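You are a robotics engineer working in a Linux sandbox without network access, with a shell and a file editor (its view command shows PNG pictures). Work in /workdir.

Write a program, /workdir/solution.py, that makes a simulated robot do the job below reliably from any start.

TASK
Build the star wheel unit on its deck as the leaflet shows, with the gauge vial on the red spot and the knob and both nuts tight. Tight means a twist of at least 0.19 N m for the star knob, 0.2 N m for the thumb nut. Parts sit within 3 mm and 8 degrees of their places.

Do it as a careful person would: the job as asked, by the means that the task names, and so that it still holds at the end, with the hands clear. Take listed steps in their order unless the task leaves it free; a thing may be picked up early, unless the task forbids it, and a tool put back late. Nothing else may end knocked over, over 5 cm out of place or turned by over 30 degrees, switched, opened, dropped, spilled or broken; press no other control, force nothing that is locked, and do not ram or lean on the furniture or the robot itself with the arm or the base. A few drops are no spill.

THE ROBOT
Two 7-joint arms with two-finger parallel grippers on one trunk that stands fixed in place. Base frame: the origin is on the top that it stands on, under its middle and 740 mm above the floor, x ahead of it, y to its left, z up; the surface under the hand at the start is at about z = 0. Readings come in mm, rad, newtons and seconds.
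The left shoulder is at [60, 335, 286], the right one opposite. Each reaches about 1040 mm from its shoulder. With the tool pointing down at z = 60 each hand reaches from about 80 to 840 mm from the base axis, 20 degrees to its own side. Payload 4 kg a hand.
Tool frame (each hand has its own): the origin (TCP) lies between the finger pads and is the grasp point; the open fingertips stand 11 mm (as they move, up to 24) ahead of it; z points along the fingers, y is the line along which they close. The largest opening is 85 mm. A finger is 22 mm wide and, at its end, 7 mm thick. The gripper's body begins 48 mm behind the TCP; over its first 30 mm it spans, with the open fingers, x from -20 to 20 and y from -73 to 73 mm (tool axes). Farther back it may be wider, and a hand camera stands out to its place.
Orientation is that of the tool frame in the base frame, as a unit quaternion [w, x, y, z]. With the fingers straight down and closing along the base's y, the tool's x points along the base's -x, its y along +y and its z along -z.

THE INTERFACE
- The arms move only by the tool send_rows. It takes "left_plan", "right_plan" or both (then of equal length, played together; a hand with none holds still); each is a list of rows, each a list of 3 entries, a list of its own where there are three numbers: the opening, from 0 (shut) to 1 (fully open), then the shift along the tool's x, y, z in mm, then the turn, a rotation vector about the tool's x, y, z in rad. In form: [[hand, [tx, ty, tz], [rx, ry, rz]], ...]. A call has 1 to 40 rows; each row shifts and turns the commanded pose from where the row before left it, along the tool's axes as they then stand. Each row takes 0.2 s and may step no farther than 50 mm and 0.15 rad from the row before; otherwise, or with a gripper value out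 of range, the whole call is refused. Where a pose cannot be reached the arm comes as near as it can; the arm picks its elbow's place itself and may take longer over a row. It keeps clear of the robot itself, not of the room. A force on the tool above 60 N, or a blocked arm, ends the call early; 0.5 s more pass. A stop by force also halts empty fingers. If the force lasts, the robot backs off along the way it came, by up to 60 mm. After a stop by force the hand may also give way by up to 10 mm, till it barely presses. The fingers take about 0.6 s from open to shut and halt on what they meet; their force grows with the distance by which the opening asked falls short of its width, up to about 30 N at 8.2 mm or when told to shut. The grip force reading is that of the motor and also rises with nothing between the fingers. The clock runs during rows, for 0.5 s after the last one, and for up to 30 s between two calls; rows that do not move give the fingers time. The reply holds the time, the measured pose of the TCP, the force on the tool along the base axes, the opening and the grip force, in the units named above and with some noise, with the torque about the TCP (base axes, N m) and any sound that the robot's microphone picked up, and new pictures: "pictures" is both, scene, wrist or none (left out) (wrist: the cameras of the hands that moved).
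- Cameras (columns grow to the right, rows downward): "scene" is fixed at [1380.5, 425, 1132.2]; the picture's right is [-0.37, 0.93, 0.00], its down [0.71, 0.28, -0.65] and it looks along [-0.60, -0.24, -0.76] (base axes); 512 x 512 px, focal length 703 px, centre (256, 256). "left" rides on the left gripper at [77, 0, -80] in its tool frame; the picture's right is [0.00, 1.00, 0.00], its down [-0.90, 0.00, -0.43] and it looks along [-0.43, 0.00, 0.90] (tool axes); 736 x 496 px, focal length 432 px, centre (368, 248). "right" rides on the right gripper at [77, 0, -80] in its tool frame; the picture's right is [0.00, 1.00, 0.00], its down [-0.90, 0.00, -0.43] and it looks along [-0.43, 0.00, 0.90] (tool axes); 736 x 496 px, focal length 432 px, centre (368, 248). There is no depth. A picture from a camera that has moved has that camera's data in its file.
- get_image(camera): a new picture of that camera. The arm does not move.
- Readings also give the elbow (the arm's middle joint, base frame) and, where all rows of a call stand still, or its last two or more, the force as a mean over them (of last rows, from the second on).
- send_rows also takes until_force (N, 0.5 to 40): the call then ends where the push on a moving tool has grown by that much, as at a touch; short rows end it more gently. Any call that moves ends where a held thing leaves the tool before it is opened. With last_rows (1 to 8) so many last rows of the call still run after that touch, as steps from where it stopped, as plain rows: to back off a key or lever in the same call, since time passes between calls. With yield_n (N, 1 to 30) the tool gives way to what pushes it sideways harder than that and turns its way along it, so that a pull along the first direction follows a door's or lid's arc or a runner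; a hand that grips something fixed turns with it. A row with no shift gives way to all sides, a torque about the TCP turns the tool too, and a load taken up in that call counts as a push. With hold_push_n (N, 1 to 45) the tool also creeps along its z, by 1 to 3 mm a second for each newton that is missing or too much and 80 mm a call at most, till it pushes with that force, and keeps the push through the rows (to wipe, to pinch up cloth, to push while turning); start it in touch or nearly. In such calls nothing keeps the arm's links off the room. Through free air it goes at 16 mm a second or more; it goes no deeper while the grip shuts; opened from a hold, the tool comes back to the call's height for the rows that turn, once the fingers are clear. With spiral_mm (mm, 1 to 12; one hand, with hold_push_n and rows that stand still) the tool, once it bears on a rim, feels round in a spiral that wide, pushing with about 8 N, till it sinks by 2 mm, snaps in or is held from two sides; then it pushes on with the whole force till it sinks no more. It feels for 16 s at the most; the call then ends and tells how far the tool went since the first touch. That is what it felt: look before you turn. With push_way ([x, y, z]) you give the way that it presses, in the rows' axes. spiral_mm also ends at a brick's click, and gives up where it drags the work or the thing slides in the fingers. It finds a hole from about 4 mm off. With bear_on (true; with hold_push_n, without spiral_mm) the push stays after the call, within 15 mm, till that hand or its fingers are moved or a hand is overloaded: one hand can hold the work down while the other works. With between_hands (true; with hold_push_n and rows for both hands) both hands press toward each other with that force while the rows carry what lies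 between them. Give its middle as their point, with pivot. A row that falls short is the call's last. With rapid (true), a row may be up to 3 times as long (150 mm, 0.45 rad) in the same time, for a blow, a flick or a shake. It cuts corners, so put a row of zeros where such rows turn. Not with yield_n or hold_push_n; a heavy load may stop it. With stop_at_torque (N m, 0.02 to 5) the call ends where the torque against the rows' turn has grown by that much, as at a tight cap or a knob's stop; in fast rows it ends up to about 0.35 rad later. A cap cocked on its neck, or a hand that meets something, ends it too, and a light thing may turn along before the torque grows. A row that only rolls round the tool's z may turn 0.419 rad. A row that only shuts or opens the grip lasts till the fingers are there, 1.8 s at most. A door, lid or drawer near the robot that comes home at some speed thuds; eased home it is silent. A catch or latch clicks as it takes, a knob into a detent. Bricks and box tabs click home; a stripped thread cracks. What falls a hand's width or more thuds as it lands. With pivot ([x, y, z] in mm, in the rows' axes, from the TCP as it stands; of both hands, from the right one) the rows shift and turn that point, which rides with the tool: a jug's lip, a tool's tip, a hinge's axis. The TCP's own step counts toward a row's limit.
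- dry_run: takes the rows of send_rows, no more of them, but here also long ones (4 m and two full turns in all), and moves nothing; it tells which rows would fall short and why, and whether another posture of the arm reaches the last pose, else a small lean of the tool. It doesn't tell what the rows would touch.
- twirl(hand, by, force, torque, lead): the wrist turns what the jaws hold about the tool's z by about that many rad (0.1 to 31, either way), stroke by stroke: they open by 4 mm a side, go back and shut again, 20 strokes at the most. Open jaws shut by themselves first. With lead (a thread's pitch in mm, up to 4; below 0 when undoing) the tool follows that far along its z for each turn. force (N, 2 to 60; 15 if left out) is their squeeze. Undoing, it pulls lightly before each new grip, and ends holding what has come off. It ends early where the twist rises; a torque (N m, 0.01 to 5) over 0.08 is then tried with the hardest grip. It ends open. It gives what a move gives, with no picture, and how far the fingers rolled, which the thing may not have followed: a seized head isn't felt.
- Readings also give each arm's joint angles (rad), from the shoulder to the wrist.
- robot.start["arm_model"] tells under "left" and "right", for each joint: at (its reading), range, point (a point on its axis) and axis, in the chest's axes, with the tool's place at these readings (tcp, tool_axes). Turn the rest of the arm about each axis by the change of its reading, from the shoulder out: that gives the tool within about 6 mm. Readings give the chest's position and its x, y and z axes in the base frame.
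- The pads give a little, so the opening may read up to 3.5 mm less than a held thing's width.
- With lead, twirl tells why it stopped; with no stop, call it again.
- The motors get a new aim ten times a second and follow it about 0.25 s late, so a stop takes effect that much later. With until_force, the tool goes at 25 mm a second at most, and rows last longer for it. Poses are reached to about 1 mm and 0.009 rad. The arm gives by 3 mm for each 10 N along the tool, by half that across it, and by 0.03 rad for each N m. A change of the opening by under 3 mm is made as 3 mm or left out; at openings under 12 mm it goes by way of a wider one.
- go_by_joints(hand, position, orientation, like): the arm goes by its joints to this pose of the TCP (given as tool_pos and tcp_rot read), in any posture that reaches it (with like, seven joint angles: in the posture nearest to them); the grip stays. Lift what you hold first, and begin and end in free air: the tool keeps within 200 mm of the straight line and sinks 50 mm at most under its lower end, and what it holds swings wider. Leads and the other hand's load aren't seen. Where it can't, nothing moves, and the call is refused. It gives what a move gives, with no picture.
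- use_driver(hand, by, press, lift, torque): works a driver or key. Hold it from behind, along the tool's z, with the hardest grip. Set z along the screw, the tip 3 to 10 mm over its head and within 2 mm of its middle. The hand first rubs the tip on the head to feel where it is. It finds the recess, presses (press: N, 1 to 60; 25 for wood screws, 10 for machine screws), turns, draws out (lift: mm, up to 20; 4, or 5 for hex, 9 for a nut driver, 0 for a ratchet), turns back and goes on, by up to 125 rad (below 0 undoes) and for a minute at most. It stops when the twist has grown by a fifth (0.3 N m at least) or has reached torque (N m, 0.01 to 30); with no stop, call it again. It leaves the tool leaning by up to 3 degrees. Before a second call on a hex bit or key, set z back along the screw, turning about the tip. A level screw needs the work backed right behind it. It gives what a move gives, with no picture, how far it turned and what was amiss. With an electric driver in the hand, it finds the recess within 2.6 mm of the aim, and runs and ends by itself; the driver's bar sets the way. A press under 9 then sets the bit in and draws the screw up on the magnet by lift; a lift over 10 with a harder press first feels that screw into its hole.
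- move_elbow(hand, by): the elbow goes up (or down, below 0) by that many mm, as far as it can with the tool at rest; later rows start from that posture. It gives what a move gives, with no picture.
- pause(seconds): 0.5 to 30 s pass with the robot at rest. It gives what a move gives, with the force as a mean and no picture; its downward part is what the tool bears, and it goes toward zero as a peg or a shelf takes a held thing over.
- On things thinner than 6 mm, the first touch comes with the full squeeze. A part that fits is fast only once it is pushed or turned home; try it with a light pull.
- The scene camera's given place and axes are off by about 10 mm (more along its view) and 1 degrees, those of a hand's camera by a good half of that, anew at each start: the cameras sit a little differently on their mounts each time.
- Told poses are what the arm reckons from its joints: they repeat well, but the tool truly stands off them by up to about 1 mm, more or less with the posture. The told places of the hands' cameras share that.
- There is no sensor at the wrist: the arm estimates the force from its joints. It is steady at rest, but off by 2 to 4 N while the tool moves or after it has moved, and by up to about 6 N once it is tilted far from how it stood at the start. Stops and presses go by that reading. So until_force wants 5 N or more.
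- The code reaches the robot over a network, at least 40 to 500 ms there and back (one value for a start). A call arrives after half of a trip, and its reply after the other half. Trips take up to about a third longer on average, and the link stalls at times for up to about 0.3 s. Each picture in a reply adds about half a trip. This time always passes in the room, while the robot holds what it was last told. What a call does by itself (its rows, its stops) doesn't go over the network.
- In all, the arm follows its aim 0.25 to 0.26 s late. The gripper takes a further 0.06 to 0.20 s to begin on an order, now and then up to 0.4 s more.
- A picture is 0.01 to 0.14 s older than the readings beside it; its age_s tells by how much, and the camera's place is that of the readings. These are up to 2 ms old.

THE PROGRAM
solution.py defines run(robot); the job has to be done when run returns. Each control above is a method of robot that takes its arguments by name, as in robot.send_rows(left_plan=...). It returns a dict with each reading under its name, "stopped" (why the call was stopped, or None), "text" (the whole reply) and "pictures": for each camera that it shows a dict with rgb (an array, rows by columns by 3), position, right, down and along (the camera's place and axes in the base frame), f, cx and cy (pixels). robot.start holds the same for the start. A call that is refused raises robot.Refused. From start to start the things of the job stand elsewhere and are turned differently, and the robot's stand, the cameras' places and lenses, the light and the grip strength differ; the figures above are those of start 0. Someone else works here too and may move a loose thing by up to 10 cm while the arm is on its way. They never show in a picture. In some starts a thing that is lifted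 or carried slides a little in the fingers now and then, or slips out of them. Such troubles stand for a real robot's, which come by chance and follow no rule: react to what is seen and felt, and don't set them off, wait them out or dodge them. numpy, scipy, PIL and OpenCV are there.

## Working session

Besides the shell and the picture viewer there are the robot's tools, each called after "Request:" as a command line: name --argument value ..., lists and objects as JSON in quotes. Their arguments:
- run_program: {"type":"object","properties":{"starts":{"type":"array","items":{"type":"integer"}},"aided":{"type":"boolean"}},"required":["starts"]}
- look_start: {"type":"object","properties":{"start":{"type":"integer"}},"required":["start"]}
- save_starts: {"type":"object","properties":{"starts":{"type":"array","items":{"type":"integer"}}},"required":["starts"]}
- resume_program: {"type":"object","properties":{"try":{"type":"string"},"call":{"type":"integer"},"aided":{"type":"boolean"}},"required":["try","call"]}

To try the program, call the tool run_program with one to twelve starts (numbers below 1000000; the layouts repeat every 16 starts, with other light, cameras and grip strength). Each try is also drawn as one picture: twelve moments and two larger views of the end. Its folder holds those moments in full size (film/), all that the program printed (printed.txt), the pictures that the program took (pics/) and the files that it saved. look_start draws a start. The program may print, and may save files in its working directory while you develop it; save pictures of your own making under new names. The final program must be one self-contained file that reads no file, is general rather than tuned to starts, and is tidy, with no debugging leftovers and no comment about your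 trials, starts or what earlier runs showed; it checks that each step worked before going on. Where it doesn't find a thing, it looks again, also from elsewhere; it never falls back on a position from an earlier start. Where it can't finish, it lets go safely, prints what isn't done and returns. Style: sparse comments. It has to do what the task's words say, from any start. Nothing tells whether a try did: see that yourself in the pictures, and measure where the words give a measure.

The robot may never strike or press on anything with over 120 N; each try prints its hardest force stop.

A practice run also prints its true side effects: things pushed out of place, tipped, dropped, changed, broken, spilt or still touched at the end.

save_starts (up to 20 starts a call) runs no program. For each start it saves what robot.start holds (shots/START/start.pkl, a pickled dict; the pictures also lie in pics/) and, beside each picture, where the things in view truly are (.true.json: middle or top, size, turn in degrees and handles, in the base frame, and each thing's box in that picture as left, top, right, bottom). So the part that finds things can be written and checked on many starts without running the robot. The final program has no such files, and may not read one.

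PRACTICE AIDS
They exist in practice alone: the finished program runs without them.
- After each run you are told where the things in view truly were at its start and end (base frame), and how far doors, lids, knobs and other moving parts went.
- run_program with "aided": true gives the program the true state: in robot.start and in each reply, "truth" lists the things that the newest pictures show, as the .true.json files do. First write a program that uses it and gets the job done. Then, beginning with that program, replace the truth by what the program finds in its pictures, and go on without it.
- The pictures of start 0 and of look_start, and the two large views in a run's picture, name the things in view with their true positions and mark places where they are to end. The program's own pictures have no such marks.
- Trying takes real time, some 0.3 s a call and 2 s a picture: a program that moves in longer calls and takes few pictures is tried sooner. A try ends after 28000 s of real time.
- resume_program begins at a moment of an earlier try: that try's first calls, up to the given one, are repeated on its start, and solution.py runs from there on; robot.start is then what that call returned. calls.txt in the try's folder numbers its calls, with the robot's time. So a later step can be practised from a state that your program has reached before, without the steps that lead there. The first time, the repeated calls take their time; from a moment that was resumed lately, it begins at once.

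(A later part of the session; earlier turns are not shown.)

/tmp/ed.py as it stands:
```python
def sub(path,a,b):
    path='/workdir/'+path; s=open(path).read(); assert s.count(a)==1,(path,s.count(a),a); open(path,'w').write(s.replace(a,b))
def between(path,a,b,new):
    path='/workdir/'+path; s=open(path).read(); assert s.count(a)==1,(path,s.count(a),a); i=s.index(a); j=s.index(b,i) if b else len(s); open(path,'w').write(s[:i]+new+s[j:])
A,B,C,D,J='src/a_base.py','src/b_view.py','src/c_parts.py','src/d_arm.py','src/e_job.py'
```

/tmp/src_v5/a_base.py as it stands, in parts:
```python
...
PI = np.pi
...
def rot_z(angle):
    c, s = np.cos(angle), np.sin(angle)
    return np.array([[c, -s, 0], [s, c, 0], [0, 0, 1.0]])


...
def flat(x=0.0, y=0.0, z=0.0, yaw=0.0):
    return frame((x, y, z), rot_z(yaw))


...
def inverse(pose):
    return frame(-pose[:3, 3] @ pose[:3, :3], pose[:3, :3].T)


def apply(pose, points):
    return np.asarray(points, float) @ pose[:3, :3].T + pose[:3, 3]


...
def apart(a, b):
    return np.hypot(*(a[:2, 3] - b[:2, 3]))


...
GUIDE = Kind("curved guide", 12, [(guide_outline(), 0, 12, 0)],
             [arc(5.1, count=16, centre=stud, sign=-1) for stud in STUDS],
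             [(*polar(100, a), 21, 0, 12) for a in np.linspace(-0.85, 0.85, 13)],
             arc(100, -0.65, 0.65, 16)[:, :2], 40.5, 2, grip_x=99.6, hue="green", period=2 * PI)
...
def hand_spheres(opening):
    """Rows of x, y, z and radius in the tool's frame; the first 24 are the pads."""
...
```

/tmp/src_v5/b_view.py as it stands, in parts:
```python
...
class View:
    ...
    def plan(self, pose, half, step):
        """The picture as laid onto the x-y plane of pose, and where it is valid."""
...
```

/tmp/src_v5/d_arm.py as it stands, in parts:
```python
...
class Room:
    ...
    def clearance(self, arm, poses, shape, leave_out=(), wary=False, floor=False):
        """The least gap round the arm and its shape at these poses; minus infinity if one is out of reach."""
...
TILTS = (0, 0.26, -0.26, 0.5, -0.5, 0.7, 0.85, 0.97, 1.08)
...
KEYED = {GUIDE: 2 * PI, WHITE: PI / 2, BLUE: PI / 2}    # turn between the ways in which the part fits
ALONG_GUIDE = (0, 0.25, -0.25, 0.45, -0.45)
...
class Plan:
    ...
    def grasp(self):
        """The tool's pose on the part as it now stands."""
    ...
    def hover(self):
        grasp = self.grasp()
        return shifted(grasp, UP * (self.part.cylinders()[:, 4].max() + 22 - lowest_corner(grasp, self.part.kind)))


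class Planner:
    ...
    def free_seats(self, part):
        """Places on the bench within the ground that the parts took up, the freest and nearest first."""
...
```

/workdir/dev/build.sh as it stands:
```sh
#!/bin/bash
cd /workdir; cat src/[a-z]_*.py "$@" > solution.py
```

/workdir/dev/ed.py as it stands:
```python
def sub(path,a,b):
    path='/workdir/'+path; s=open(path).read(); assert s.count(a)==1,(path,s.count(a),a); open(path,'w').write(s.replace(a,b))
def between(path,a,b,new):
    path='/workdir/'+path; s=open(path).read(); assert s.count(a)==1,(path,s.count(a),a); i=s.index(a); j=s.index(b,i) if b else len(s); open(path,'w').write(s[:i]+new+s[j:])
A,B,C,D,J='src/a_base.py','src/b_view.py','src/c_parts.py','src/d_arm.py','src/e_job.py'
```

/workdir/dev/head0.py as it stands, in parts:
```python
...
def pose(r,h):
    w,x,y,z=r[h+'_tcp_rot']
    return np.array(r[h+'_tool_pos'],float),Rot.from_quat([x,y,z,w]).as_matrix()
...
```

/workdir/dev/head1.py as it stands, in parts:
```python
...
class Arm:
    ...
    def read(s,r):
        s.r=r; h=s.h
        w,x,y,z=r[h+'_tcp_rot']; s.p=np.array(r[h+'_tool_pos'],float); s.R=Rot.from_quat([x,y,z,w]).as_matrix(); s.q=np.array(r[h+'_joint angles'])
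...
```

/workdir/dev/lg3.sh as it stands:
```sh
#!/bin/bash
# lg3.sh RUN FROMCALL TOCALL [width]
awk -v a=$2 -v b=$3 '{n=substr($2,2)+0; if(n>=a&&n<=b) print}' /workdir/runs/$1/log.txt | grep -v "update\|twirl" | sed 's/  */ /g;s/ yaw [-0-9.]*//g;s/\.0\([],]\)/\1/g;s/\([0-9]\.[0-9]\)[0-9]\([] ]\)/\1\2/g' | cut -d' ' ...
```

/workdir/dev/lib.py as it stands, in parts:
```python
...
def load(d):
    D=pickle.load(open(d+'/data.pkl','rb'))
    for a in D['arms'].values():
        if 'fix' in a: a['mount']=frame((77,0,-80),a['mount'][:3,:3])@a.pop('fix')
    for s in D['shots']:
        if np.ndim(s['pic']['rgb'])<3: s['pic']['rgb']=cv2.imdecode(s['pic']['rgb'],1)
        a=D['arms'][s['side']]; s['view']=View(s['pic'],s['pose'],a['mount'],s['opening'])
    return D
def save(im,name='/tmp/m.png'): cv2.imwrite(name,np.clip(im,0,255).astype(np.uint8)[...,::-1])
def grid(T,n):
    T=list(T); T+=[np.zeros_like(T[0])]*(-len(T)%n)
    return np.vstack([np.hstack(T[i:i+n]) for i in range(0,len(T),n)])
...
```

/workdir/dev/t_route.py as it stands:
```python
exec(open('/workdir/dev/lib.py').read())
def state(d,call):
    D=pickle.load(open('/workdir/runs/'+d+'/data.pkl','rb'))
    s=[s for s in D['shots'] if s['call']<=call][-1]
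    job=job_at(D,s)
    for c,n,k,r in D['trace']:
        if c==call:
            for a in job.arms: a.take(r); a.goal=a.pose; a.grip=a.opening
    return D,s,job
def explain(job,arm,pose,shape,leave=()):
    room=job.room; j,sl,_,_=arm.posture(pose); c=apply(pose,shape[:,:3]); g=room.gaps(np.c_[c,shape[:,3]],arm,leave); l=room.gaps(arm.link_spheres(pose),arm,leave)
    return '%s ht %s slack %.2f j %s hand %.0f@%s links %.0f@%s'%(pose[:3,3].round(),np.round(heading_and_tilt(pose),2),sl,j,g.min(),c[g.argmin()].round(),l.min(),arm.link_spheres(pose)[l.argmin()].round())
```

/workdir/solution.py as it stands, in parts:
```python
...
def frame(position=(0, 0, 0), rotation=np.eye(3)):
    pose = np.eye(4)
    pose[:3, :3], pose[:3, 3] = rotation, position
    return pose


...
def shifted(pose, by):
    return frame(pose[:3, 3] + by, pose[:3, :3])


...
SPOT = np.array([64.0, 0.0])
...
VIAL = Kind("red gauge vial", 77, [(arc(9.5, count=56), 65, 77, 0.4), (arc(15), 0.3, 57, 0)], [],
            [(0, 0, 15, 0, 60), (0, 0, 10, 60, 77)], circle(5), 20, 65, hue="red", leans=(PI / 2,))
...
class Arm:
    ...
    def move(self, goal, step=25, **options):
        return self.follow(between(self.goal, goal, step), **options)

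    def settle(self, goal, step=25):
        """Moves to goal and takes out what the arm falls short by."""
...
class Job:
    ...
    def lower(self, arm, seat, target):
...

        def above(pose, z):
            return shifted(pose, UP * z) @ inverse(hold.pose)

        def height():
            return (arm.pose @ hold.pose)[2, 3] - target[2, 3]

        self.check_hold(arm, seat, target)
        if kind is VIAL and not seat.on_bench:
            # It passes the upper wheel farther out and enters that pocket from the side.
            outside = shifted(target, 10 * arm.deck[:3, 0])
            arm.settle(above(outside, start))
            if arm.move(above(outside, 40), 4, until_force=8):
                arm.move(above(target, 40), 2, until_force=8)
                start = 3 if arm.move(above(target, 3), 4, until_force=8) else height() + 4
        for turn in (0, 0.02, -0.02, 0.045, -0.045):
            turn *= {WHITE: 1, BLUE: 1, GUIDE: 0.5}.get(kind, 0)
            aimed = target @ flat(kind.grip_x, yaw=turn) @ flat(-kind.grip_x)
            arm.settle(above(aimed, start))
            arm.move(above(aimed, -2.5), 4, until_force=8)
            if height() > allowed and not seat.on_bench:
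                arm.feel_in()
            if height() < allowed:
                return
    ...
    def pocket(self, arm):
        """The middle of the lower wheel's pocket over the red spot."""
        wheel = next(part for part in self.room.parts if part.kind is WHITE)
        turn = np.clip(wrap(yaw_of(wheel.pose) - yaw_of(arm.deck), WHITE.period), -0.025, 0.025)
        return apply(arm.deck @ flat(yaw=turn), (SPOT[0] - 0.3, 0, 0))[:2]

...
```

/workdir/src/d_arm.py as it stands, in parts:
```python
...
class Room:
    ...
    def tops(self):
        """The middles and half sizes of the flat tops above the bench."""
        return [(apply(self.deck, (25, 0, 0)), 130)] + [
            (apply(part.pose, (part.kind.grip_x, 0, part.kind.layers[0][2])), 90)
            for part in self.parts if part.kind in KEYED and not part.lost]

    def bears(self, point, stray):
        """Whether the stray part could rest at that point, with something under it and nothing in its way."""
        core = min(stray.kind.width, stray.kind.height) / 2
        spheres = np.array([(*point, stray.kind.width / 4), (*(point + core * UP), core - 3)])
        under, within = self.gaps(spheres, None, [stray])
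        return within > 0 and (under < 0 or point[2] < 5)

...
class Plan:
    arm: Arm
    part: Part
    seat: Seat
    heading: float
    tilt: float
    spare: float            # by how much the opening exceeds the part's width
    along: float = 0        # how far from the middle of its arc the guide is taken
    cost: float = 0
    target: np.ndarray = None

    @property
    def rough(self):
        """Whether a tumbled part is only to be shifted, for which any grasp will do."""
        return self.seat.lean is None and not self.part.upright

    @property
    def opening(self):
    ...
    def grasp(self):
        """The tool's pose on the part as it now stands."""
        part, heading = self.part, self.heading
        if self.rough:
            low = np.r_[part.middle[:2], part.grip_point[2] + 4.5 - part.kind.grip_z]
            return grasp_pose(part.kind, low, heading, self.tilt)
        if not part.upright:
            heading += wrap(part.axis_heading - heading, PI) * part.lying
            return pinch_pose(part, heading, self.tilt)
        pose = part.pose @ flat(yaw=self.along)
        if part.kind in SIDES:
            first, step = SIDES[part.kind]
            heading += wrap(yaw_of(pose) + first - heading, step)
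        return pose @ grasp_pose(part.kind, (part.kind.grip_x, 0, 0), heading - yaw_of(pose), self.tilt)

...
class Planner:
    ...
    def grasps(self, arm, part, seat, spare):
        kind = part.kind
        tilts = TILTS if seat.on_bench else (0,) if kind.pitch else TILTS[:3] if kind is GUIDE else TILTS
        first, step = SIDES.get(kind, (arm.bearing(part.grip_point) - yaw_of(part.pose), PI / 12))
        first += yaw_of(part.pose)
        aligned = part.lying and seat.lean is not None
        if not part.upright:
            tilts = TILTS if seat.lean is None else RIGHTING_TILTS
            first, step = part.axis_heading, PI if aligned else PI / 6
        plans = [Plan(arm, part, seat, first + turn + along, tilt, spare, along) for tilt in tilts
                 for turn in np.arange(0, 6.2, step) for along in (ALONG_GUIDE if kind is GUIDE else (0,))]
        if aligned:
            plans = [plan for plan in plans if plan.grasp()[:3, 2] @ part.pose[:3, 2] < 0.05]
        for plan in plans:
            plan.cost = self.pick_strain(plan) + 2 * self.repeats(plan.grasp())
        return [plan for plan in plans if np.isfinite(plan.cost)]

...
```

View /workdir/runs/035_start125/film.png

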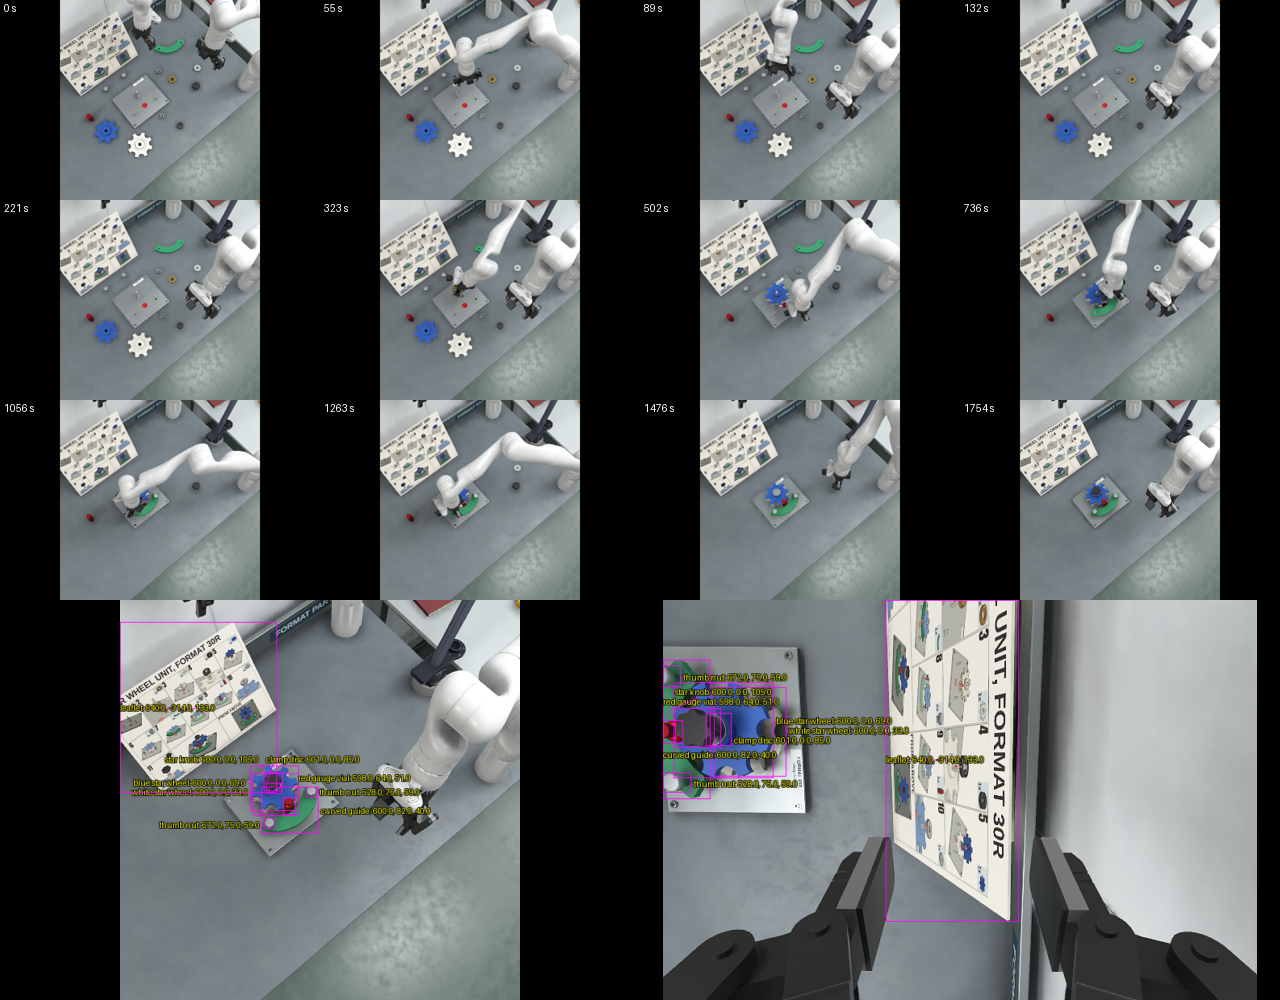

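```bash
cd /workdir; python3 - <<'E'
exec(open('dev/ed.py').read())
between(J,"            # It passes the upper wheel farther out","        for turn in (0, 0.02",
"""            # It enters the upper pocket from the side and the lower one from above, then takes the wheels along.
            pocket = frame(self.pocket(arm), target[:3, :3])
            outside = shifted(pocket, 10 * arm.deck[:3, 0])
            arm.settle(above(outside, start))
            if arm.move(above(outside, 40), 4, until_force=8):
                arm.move(above(pocket, 40), 2, until_force=8)
                inside = arm.move(above(pocket, 3), 4, until_force=8)
                start, target = (3, target) if inside else (height() + 4, pocket)
""")
sub(J,"""        if kind is VIAL and not seat.on_bench:
            target[:2, 3] = self.pocket(arm)
""","")
sub(J,"(SPOT[0] - 0.3, 0, 0))[:2]","(SPOT[0] - 0.3, 0, 0))")
E
awk 'length>120 {print FILENAME": "FNR}' src/*.py; sed -i 's/^SEED,DROPS,P_DROP=.*/SEED,DROPS,P_DROP=0,5,0.55/' dev/x_slip.py; dev/build.sh dev/x_log.py dev/x_slip.py; python3 -c "import ast;ast.parse(open('/workdir/solution.py').read())"
```

```text
(no output)
```

Request:
run_program --starts '[126,127,128,129,130,131]' --aided true

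```text
start 126: the program ran to its end; ended at 557 s after 302 calls; force stops 0; side effects: none; picture: runs/036_start126/film.png
truly, at the start (base frame, mm): bronze collar middle [350.0, 78.0, 5.0], turned -94.0 degrees; white star wheel middle [779.0, 227.0, 11.0], turned 28.0 degrees; black spacer middle [534.0, 164.0, 7.0], turned 111.0 degrees; blue star wheel middle [966.0, 128.0, 11.0], turned -176.0 degrees; curved guide middle [210.0, -187.0, 6.0], turned 52.0 degrees; red gauge vial middle [885.0, -43.0, 39.0], turned 130.0 degrees; clamp disc middle [233.0, 234.0, 5.0], turned -5.0 degrees; steel sleeve middle [388.0, -80.0, 11.0], turned 143.0 degrees; steel sleeve middle [596.0, -113.0, 11.0], turned -39.0 degrees; star knob middle [355.0, -2.0, 14.0], turned -16.0 degrees; thumb nut middle [354.0, 146.0, 13.0], turned 43.0 degrees; leaflet middle [609.0, -249.0, 133.0], turned 179.0 degrees
truly, at the end (base frame, mm): white star wheel middle [600.0, 0.0, 33.0], turned 0.0 degrees; blue star wheel middle [600.0, 0.0, 69.0], turned 90.0 degrees; curved guide middle [210.0, -187.0, 6.0], turned 52.0 degrees; red gauge vial middle [885.0, -43.0, 39.0], turned 130.0 degrees; clamp disc middle [233.0, 234.0, 5.0], turned -5.0 degrees; steel sleeve middle [528.0, 75.0, 23.0], turned 164.0 degrees; steel sleeve middle [564.0, -139.0, 11.0], turned -47.0 degrees; star knob middle [355.0, -2.0, 14.0], turned -16.0 degrees; thumb nut middle [354.0, 146.0, 13.0], turned 43.0 degrees; leaflet middle [609.0, -249.0, 133.0], turned 179.0 degrees
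Trying again: the bronze collar slipped out of the fingers
Trying again: the steel sleeve slipped out of the fingers
Stopped: no hand can take the steel sleeve to its place
time 557.2 calls 302 real 844

start 127: the program ran to its end; ended at 1193 s after 582 calls; force stops 0; side effects: none; picture: runs/036_start127/film.png
truly, at the start (base frame, mm): bronze collar middle [358.0, -130.0, 5.0], turned 117.0 degrees; white star wheel middle [229.0, 305.0, 11.0], turned 137.0 degrees; black spacer middle [478.0, -74.0, 7.0], turned 21.0 degrees; blue star wheel middle [422.0, 294.0, 11.0], turned 109.0 degrees; curved guide middle [608.0, -281.0, 6.0], turned 179.0 degrees; red gauge vial middle [398.0, 499.0, 39.0], turned -156.0 degrees; clamp disc middle [171.0, -81.0, 5.0], turned 174.0 degrees; steel sleeve middle [190.0, -237.0, 11.0], turned 20.0 degrees; steel sleeve middle [374.0, -251.0, 11.0], turned -15.0 degrees; star knob middle [271.0, -386.0, 14.0], turned 134.0 degrees; thumb nut middle [447.0, -238.0, 13.0], turned -103.0 degrees; thumb nut middle [254.0, -255.0, 13.0], turned 127.0 degrees; leaflet middle [633.0, 43.0, 133.0], turned -88.0 degrees
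truly, at the end (base frame, mm): white star wheel middle [350.0, 50.0, 33.0], turned 180.0 degrees; blue star wheel middle [350.0, 50.0, 69.0], turned 90.0 degrees; curved guide middle [608.0, -281.0, 6.0], turned 179.0 degrees; red gauge vial middle [398.0, 499.0, 39.0], turned -156.0 degrees; clamp disc middle [171.0, -81.0, 5.0], turned 174.0 degrees; steel sleeve middle [337.0, 64.0, 91.0], turned -28.0 degrees; steel sleeve middle [275.0, -22.0, 23.0], turned -59.0 degrees; star knob middle [271.0, -386.0, 14.0], turned 134.0 degrees; thumb nut middle [447.0, -238.0, 13.0], turned -103.0 degrees; thumb nut middle [254.0, -255.0, 13.0], turned 127.0 degrees
Trying again: the white star wheel slipped out of the fingers
Trying again: the white star wheel is not where it was
Trying again: the steel sleeve slipped out of the fingers
Trying again: the steel sleeve slipped out of the fingers
Trying again: the steel sleeve slipped out of the fingers
Trying again: the steel sleeve slipped out of the fingers
Trying again: the steel sleeve slipped out of the fingers
Stopped: no hand can stand the steel sleeve up
time 1192.9 calls 582 real 1234

start 128: the program ran to its end; ended at 2167 s after 887 calls; force stops 0; side effects: none; picture: runs/036_start128/film.png
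truly, at the start (base frame, mm): bronze collar middle [422.0, 167.0, 5.0], turned 73.0 degrees; white star wheel middle [902.0, 133.0, 11.0], turned -136.0 degrees; black spacer middle [487.0, -104.0, 7.0], turned -53.0 degrees; blue star wheel middle [816.0, -66.0, 11.0], turned 97.0 degrees; curved guide middle [248.0, -192.0, 6.0], turned 30.0 degrees; red gauge vial middle [927.0, -84.0, 39.0], turned 123.0 degrees; clamp disc middle [185.0, 112.0, 5.0], turned 0.0 degrees; steel sleeve middle [617.0, -121.0, 11.0], turned 154.0 degrees; steel sleeve middle [299.0, 40.0, 11.0], turned 170.0 degrees; star knob middle [185.0, 9.0, 14.0], turned 163.0 degrees; thumb nut middle [487.0, 146.0, 13.0], turned 126.0 degrees; thumb nut middle [343.0, 91.0, 13.0], turned -3.0 degrees; leaflet middle [615.0, -256.0, 133.0], turned 179.0 degrees
truly, at the end (base frame, mm): white star wheel middle [600.0, 0.0, 33.0], turned 180.0 degrees; blue star wheel middle [600.0, 0.0, 69.0], turned 180.0 degrees; curved guide middle [600.0, 82.0, 40.0], turned -180.0 degrees; red gauge vial middle [601.0, 64.0, 51.0], turned -16.0 degrees; clamp disc middle [600.0, 0.0, 85.0], turned -30.0 degrees; star knob middle [600.0, 0.0, 105.0], turned -168.0 degrees; thumb nut middle [672.0, 75.0, 59.0], turned 139.0 degrees; thumb nut middle [528.0, 75.0, 59.0], turned 168.0 degrees; leaflet middle [615.0, -256.0, 133.0], turned 179.0 degrees
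Trying again: the white star wheel slipped out of the fingers
Trying again: the steel sleeve slipped out of the fingers
Trying again: the thumb nut slipped out of the fingers
Trying again: the thumb nut slipped out of the fingers
Trying again: the red gauge vial slipped out of the fingers
time 2167.1 calls 887 real 2101

start 129: the program ran to its end; ended at 1934 s after 844 calls; force stops 0; side effects: none; picture: runs/036_start129/film.png
truly, at the start (base frame, mm): bronze collar middle [510.0, 202.0, 5.0], turned -87.0 degrees; white star wheel middle [804.0, 126.0, 11.0], turned 154.0 degrees; black spacer middle [283.0, 251.0, 7.0], turned -42.0 degrees; blue star wheel middle [835.0, -47.0, 11.0], turned 174.0 degrees; curved guide middle [236.0, -125.0, 6.0], turned -173.0 degrees; red gauge vial middle [656.0, 199.0, 39.0], turned 145.0 degrees; clamp disc middle [532.0, -132.0, 5.0], turned 71.0 degrees; steel sleeve middle [560.0, 184.0, 11.0], turned 75.0 degrees; steel sleeve middle [259.0, -220.0, 11.0], turned 34.0 degrees; star knob middle [305.0, 18.0, 14.0], turned 54.0 degrees; thumb nut middle [405.0, -37.0, 13.0], turned -44.0 degrees; thumb nut middle [177.0, -18.0, 13.0], turned 76.0 degrees; leaflet middle [609.0, -290.0, 133.0], turned 179.0 degrees
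truly, at the end (base frame, mm): white star wheel middle [550.0, 0.0, 33.0], turned -179.0 degrees; blue star wheel middle [550.0, 0.0, 69.0], turned 91.0 degrees; curved guide middle [550.0, 82.0, 40.0], turned 0.0 degrees; red gauge vial middle [550.0, 64.0, 51.0], turned 128.0 degrees; clamp disc middle [549.0, 0.0, 85.0], turned 86.0 degrees; star knob middle [550.0, 0.0, 105.0], turned 89.0 degrees; thumb nut middle [622.0, 75.0, 59.0], turned -97.0 degrees; thumb nut middle [478.0, 75.0, 59.0], turned 90.0 degrees; leaflet middle [609.0, -290.0, 133.0], turned 179.0 degrees
Trying again: the blue star wheel slipped out of the fingers
Trying again: the steel sleeve slipped out of the fingers
Trying again: the steel sleeve slipped out of the fingers
Trying again: the curved guide slipped out of the fingers
Trying again: the curved guide slipped out of the fingers
time 1934.4 calls 844 real 2029

start 130: the program ran to its end; ended at 1939 s after 846 calls; force stops 0; side effects: none; picture: runs/036_start130/film.png
truly, at the start (base frame, mm): bronze collar middle [346.0, 273.0, 5.0], turned 158.0 degrees; white star wheel middle [894.0, 132.0, 11.0], turned 168.0 degrees; black spacer middle [657.0, 160.0, 7.0], turned 56.0 degrees; blue star wheel middle [905.0, -93.0, 11.0], turned -30.0 degrees; curved guide middle [284.0, -197.0, 6.0], turned -98.0 degrees; red gauge vial middle [777.0, 127.0, 39.0], turned 112.0 degrees; clamp disc middle [513.0, -115.0, 5.0], turned -26.0 degrees; steel sleeve middle [328.0, 110.0, 11.0], turned -86.0 degrees; star knob middle [304.0, -33.0, 14.0], turned 112.0 degrees; thumb nut middle [489.0, 244.0, 13.0], turned -6.0 degrees; thumb nut middle [356.0, 29.0, 13.0], turned 108.0 degrees; leaflet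 middle [598.0, -302.0, 133.0], turned 177.0 degrees
truly, at the end (base frame, mm): white star wheel middle [600.0, 0.0, 33.0], turned 90.0 degrees; blue star wheel middle [600.0, 0.0, 69.0], turned -89.0 degrees; curved guide middle [600.0, 82.0, 40.0], turned -180.0 degrees; red gauge vial middle [599.0, 64.0, 51.0], turned 98.0 degrees; clamp disc middle [600.0, 1.0, 85.0], turned 34.0 degrees; star knob middle [600.0, 0.0, 105.0], turned 139.0 degrees; thumb nut middle [528.0, 75.0, 59.0], turned -54.0 degrees; thumb nut middle [672.0, 75.0, 59.0], turned 105.0 degrees; leaflet middle [598.0, -302.0, 133.0], turned 177.0 degrees
Trying again: the steel sleeve slipped out of the fingers
Trying again: the steel sleeve slipped out of the fingers
Trying again: the steel sleeve slipped out of the fingers
Trying again: the steel sleeve slipped out of the fingers
Trying again: the steel sleeve slipped out of the fingers
time 1938.5 calls 846 real 2033

start 131: the program ran to its end; ended at 2276 s after 1033 calls; force stops 0; side effects: none; picture: runs/036_start131/film.png
truly, at the start (base frame, mm): bronze collar middle [418.0, 202.0, 5.0], turned -160.0 degrees; white star wheel middle [677.0, 222.0, 11.0], turned -179.0 degrees; black spacer middle [495.0, 187.0, 7.0], turned -74.0 degrees; blue star wheel middle [837.0, 34.0, 11.0], turned -123.0 degrees; curved guide middle [178.0, -41.0, 6.0], turned -16.0 degrees; red gauge vial middle [664.0, -31.0, 39.0], turned -27.0 degrees; clamp disc middle [273.0, -254.0, 5.0], turned 15.0 degrees; steel sleeve middle [326.0, -78.0, 11.0], turned -109.0 degrees; steel sleeve middle [340.0, 150.0, 11.0], turned 178.0 degrees; star knob middle [215.0, 145.0, 14.0], turned -9.0 degrees; thumb nut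 middle [524.0, -162.0, 13.0], turned -143.0 degrees; thumb nut middle [136.0, 58.0, 13.0], turned -54.0 degrees; leaflet middle [571.0, -294.0, 133.0], turned -180.0 degrees
truly, at the end (base frame, mm): white star wheel middle [500.0, 0.0, 33.0], turned 179.0 degrees; blue star wheel middle [500.0, 0.0, 69.0], turned 179.0 degrees; curved guide middle [500.0, 82.0, 40.0], turned -180.0 degrees; red gauge vial middle [501.0, 64.0, 51.0], turned -101.0 degrees; clamp disc middle [500.0, 0.0, 85.0], turned 99.0 degrees; steel sleeve middle [572.0, 75.0, 23.0], turned -72.0 degrees; star knob middle [500.0, 0.0, 105.0], turned -4.0 degrees; thumb nut middle [572.0, 75.0, 59.0], turned -152.0 degrees; thumb nut middle [428.0, 75.0, 59.0], turned -82.0 degrees; leaflet middle [571.0, -294.0, 133.0], turned -180.0 degrees
Trying again: the bronze collar slipped out of the fingers
Trying again: the blue star wheel slipped out of the fingers
Trying again: the blue star wheel slipped out of the fingers
Trying again: the blue star wheel slipped out of the fingers
Trying again: the steel sleeve slipped out of the fingers
Trying again: the steel sleeve is not on its seat
Trying again: the steel sleeve is held the wrong way for its place
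Trying again: the red gauge vial is not where it was
time 2276.1 calls 1033 real 2267
```

```bash
cd /workdir; dev/lg3.sh 036_start126 270 310 200; dev/lg3.sh 036_start127 540 590 200; grep guide runs/036_start129/log.txt | grep -v update | sed 's/  */ /g' | cut -c1-260 | tail -22; cat > /tmp/t4.py <<'E'
exec(open('/workdir/dev/lib.py').read())
T=[]
for d,names in (('036_start126',None),('036_start127',None),('036_start129','g')):
    D=pickle.load(open('/workdir/runs/%s/data.pkl'%d,'rb'))
    S=[s for s in D['shots'] if s['tag'].endswith('inspect')]
    if names: S=[s for s in D['shots'] if s['tag'].endswith('close_look') and any(t['name']=='curved guide' for t in s['truth'])]; S=[[s for s in S if [t for t in s['truth'] if t['name']=='curved guide'][0]['tilt']<10][-1],[s for s in S if [t for t in s['truth'] if t['name']=='curved guide'][0]['tilt']>170][1]]
    for s in S[-2:]: T.append(cv2.imdecode(s['pic']['rgb'],1))
save(cv2.resize(grid(T,2),None,fx=.85,fy=.85))
E
python3 /tmp/t4.py
```

```text
481.4 #273 fetch left steel sleeve head 1.6 tilt 0.0 spare 16 cost 0.6 -> open 20.1 grip 34 f [-1.7 -2. 0. ] change [0. 0. 0.] [0. 0. 0.] at [ 596.7 -111.1 50.8] TRUE [596, -112, 51] tilt 0
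482.8 #274 === DROPPED steel sleeve row 0 of 24
484.0 #275 travel !! the steel sleeve slipped out of the fingers
484.0 #275 place !! the steel sleeve slipped out of the fingers
484.0 #275 seek: steel sleeve [ 597.2 -112. 11. ] 0 TRUE [564, -139, 11] tilt 180
511.0 #288 inspect steel sleeve [ 564.3 -137.0 10.6 ] -0 s0.9 TRUE [564, -139, 11] tilt 180 -> steel sleeve [ 562.4 -139.1 10.6 ] 0 s0.9 TRUE [564, -139, 11] tilt 180 
511.0 #288 seek steel sleeve [ 562.4 -139.1 10.6 ] 0 TRUE [564, -139, 11] tilt 180 -> 
511.0 #288 choose !! no hand can take the steel sleeve to its place
511.0 #288 === STOPPED no hand can take the steel sleeve to its place
#541 inspect steel sleeve [294.4 55.5 42.2] 150 s0.5 LEAN90 TRUE [337, 64, 91] tilt 180 -> steel sleeve [284.6 51.0 43.2] 0 s0.3 TRUE [337, 64, 91] tilt 180 
#548 inspect steel sleeve [224.9 5.2 22.2] 90 s0.5 LEAN90 TRUE [275, -22, 23] tilt 0 -> steel sleeve [224.9 5.2 22.2] 90 s0.3 LEAN90 TRUE [275, -22, 23] tilt 0 
#555 inspect steel sleeve [-118.2 -475.2 10.2] 0 s0.4 LEAN90 TRUE [275, -22, 23] tilt 0 -> steel sleeve [-121.1 -483.0 10.2] 40 s0.1 LEAN90 TRUE [275, -22, 23] tilt 0 
#561 inspect steel sleeve [225.4 148.4 23.2] 0 s0.4 TRUE [337, 64, 91] tilt 180 -> steel sleeve [226.1 137.5 22.2] 80 s0.3 LEAN90 TRUE [337, 64, 91] tilt 180 
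#575 inspect steel sleeve [424.1 -41.1 22.2] -90 s0.5 LEAN90 TRUE [275, -22, 23] tilt 0 -> steel sleeve [426.6 -41.1 22.2] -90 s0.1 LEAN90 TRUE [275, -22, 23] tilt 0 
#579 inspect steel sleeve [405.3 20.9 42.2] -20 s0.5 LEAN90 TRUE [337, 64, 91] tilt 180 -> steel sleeve [423.5 -0.1 43.2] 0 s0.2 TRUE [337, 64, 91] tilt 180 
#579 seek steel sleeve [407.4 33.9 42.2] -40 LEAN90 TRUE [337, 64, 91] tilt 180 -> 
#579 choose !! no hand can stand the steel sleeve up
#579 === STOPPED no hand can stand the steel sleeve up
 814.2 #462 choose -> left curved guide head 0.13 tilt 0.00 spare 16 cost 0.19 
 821.1 #464 close_look left curved guide [ 237.09 -124.85 6.28] 97 TRUE [236.0, -125.0, 6.0] yaw -173.0 tilt 0 -> 0.87 
 825.5 #469 close_look left curved guide [ 236.92 -124.8 6.05] 98 TRUE [236.0, -125.0, 6.0] yaw -173.0 tilt 0 -> 0.25 
 838.3 #481 fetch !! the curved guide slipped out of the fingers
 838.3 #481 seek: curved guide [ 217.5 -107.6 6. ] 0 TRUE [237.0, -125.0, 6.0] yaw -172.0 tilt 0
 868.5 #498 inspect curved guide [ 237.68 -125.6 6.67] 98 s0.98 TRUE [237.0, -125.0, 6.0] yaw -172.0 tilt 0 -> curved guide [ 237.67 -124.65 6.49] 98 s0.97 TRUE [237.0, -125.0, 6.0] yaw -172.0 tilt 0 
 868.5 #498 seek curved guide [ 237.67 -124.65 6.49] 98 TRUE [237.0, -125.0, 6.0] yaw -172.0 tilt 0 -> 
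 868.5 #498 choose -> left curved guide head 0.14 tilt 0.00 spare 16 cost 2.20 
 888.1 #508 close_look left curved guide [ 238.14 -125.32 6.3 ] 98 TRUE [237.0, -125.0, 6.0] yaw -172.0 tilt 0 -> 0.80 
 892.5 #513 close_look left curved guide [ 237.99 -124.9 6.14] 98 TRUE [237.0, -125.0, 6.0] yaw -172.0 tilt 0 -> 0.47 
 902.5 #522 fetch left curved guide head 0.14 tilt 0.00 spare 16 cost 2.20 -> open 40.5 grip 33 f [ 0.4 0.3 -1.1] change [0. 0. 0.] [0. 0. 0.] at [ 238.23 -124.09 45.91] TRUE [238.0, -124.0, 46.0] yaw -172.0 tilt 0
 909.3 #523 === DROPPED curved guide row 27 of 40
 910.5 #524 travel !! the curved guide slipped out of the fingers
 910.5 #524 place !! the curved guide slipped out of the fingers
 910.5 #524 seek: curved guide [445.1 2.6 6. ] 0 TRUE [361.0, 27.0, 6.0] yaw -113.0 tilt 180
 920.7 #530 inspect curved guide [362.33 25.69 6.7 ] -23 s0.96 TRUE [361.0, 27.0, 6.0] yaw -113.0 tilt 180 -> curved guide [362.16 25.57 6.74] -23 s0.96 TRUE [361.0, 27.0, 6.0] yaw -113.0 tilt 180 
 920.7 #530 seek curved guide [362.16 25.57 6.74] -23 TRUE [361.0, 27.0, 6.0] yaw -113.0 tilt 180 -> 
 920.7 #530 choose -> left curved guide head -1.98 tilt 0.00 spare 16 cost 0.36 
 926.7 #532 close_look left curved guide [361.88 25.93 6.49] -23 TRUE [361.0, 27.0, 6.0] yaw -113.0 tilt 180 -> 0.57 
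 931.2 #537 close_look left curved guide [362.19 25.85 6.26] -23 TRUE [361.0, 27.0, 6.0] yaw -113.0 tilt 180 -> 0.39 
 944.0 #549 fetch left curved guide head -1.98 tilt 0.00 spare 16 cost 0.36 -> open 40.5 grip 32 f [ 0.1 0.8 -1.5] change [0. 0. 0.] [0. 0. 0.] at [363.03 25.77 46.4 ] TRUE [362.0, 26.0, 46.0] yaw -113.0 tilt 180
 961.7 #560 confirm left curved guide [551.17 82.37 39.81] 90 TRUE [550.0, 82.0, 40.0] yaw 0.0 tilt 179 -> 
```

View /tmp/m.png

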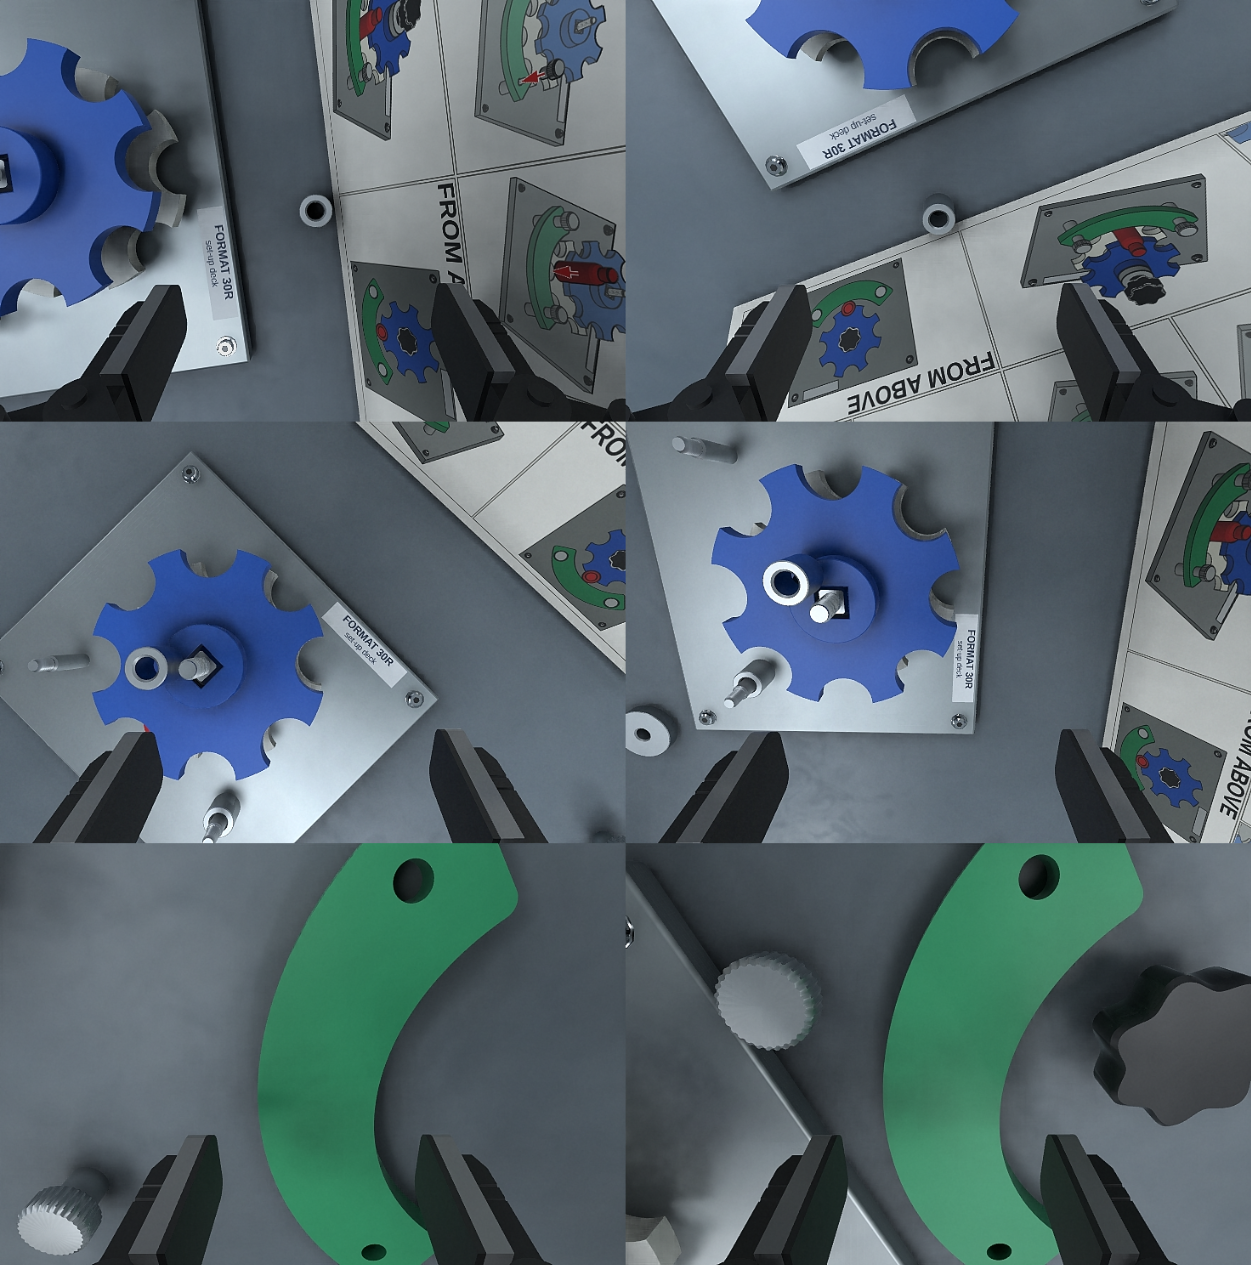

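```bash
cd /workdir; python3 - <<'E'
exec(open('dev/ed.py').read())
between(D,"        return [(apply(self.deck, (25, 0, 0)), 130)] + [","    def bears",
"""        known = [part for part in self.parts if not part.lost]
        stack = [part.pose[2, 3] + part.kind.height for part in known if apart(part.pose, self.deck) < 5
                 and part.kind is not GUIDE]
        tops = [(apply(self.deck, (25, 0, 0)), 130)] + [(np.r_[self.deck[:2, 3], z], 25) for z in sorted(stack)[-1:]]
        return tops + [(apply(part.pose, (part.kind.grip_x, 0, part.kind.layers[0][2])), 90)
                       for part in known if part.kind in KEYED]

""")
sub(D,"""    along: float = 0        # how far from the middle of its arc the guide is taken
""","""    along: float = 0        # how far from the middle of its arc the guide is taken
    aside: float = 0        # how far the middle of the pads stands beside the part's
""")
sub(D,"""        \"\"\"The tool's pose on the part as it now stands.\"\"\"
        part, heading = self.part, self.heading
""","""        \"\"\"The tool's pose on the part as it now stands.\"\"\"
        return shifted(self.centred_grasp(), self.aside * rot_z(self.heading)[:, 0])

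    def centred_grasp(self):
        part, heading = self.part, self.heading
""")
sub(D,"""        plans = [Plan(arm, part, seat, first + turn + along, tilt, spare, along) for tilt in tilts
                 for turn in np.arange(0, 6.2, step) for along in (ALONG_GUIDE if kind is GUIDE else (0,))]
""","""        plans = [Plan(arm, part, seat, first + turn + along, tilt, spare, along) for tilt in tilts
                 for turn in np.arange(0, 6.2, step) for along in (ALONG_GUIDE if kind is GUIDE else (0,))]
        if spare < 8:
            plans = [replace(plan, aside=aside) for plan in plans if abs(plan.tilt) < 0.6 for aside in (-7, 0, 7)]
""")
E
cat > /tmp/t5.py <<'E'
exec(open('/workdir/dev/t_route.py').read())
D,s,job=state('036_start126',288); room=job.room
p=[p for p in room.parts if p.lost][0]; p.pose=flat(562.4,-139.1,-.4); p.lost=False
print(apply(inverse(room.leaflet),p.grip_point), room.leaflet[:3,3])
stop=job.planner.free_seats(p)[0]
for sp in (8,6):
  for arm in job.arms:
    R=[]
    for tilt in TILTS[:5]:
        for h in np.arange(0,6.2,PI/12):
            for aside in (-7,0,7):
                pl=Plan(arm,p,stop,h,tilt,sp,0,aside); g=pl.grasp()
                R.append((room.clearance(arm,[g,pl.hover()],hand_spheres(pl.opening),[p]),tilt,h,aside))
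    R.sort(reverse=True); print(arm.side,sp,np.round(R[:3],2))
E
python3 /tmp/t5.py
```

```text
[11.79 49.39 -0.  ] [ 611.51 -152.     -0.4 ]
left 8 [[ 4.94  0.    1.57  7.  ]
 [ 4.84  0.5   4.71 -7.  ]
 [ 4.57  0.26  4.71 -7.  ]]
right 8 [[ 4.94  0.    1.57  7.  ]
 [ 4.84  0.5   4.71 -7.  ]
 [ 4.57  0.26  4.71 -7.  ]]
left 6 [[ 4.89  0.    1.57  7.  ]
 [ 4.74  0.5   4.71 -7.  ]
 [ 4.48  0.26  4.71 -7.  ]]
right 6 [[ 4.89  0.    1.57  7.  ]
 [ 4.74  0.5   4.71 -7.  ]
 [ 4.48  0.26  4.71 -7.  ]]
```

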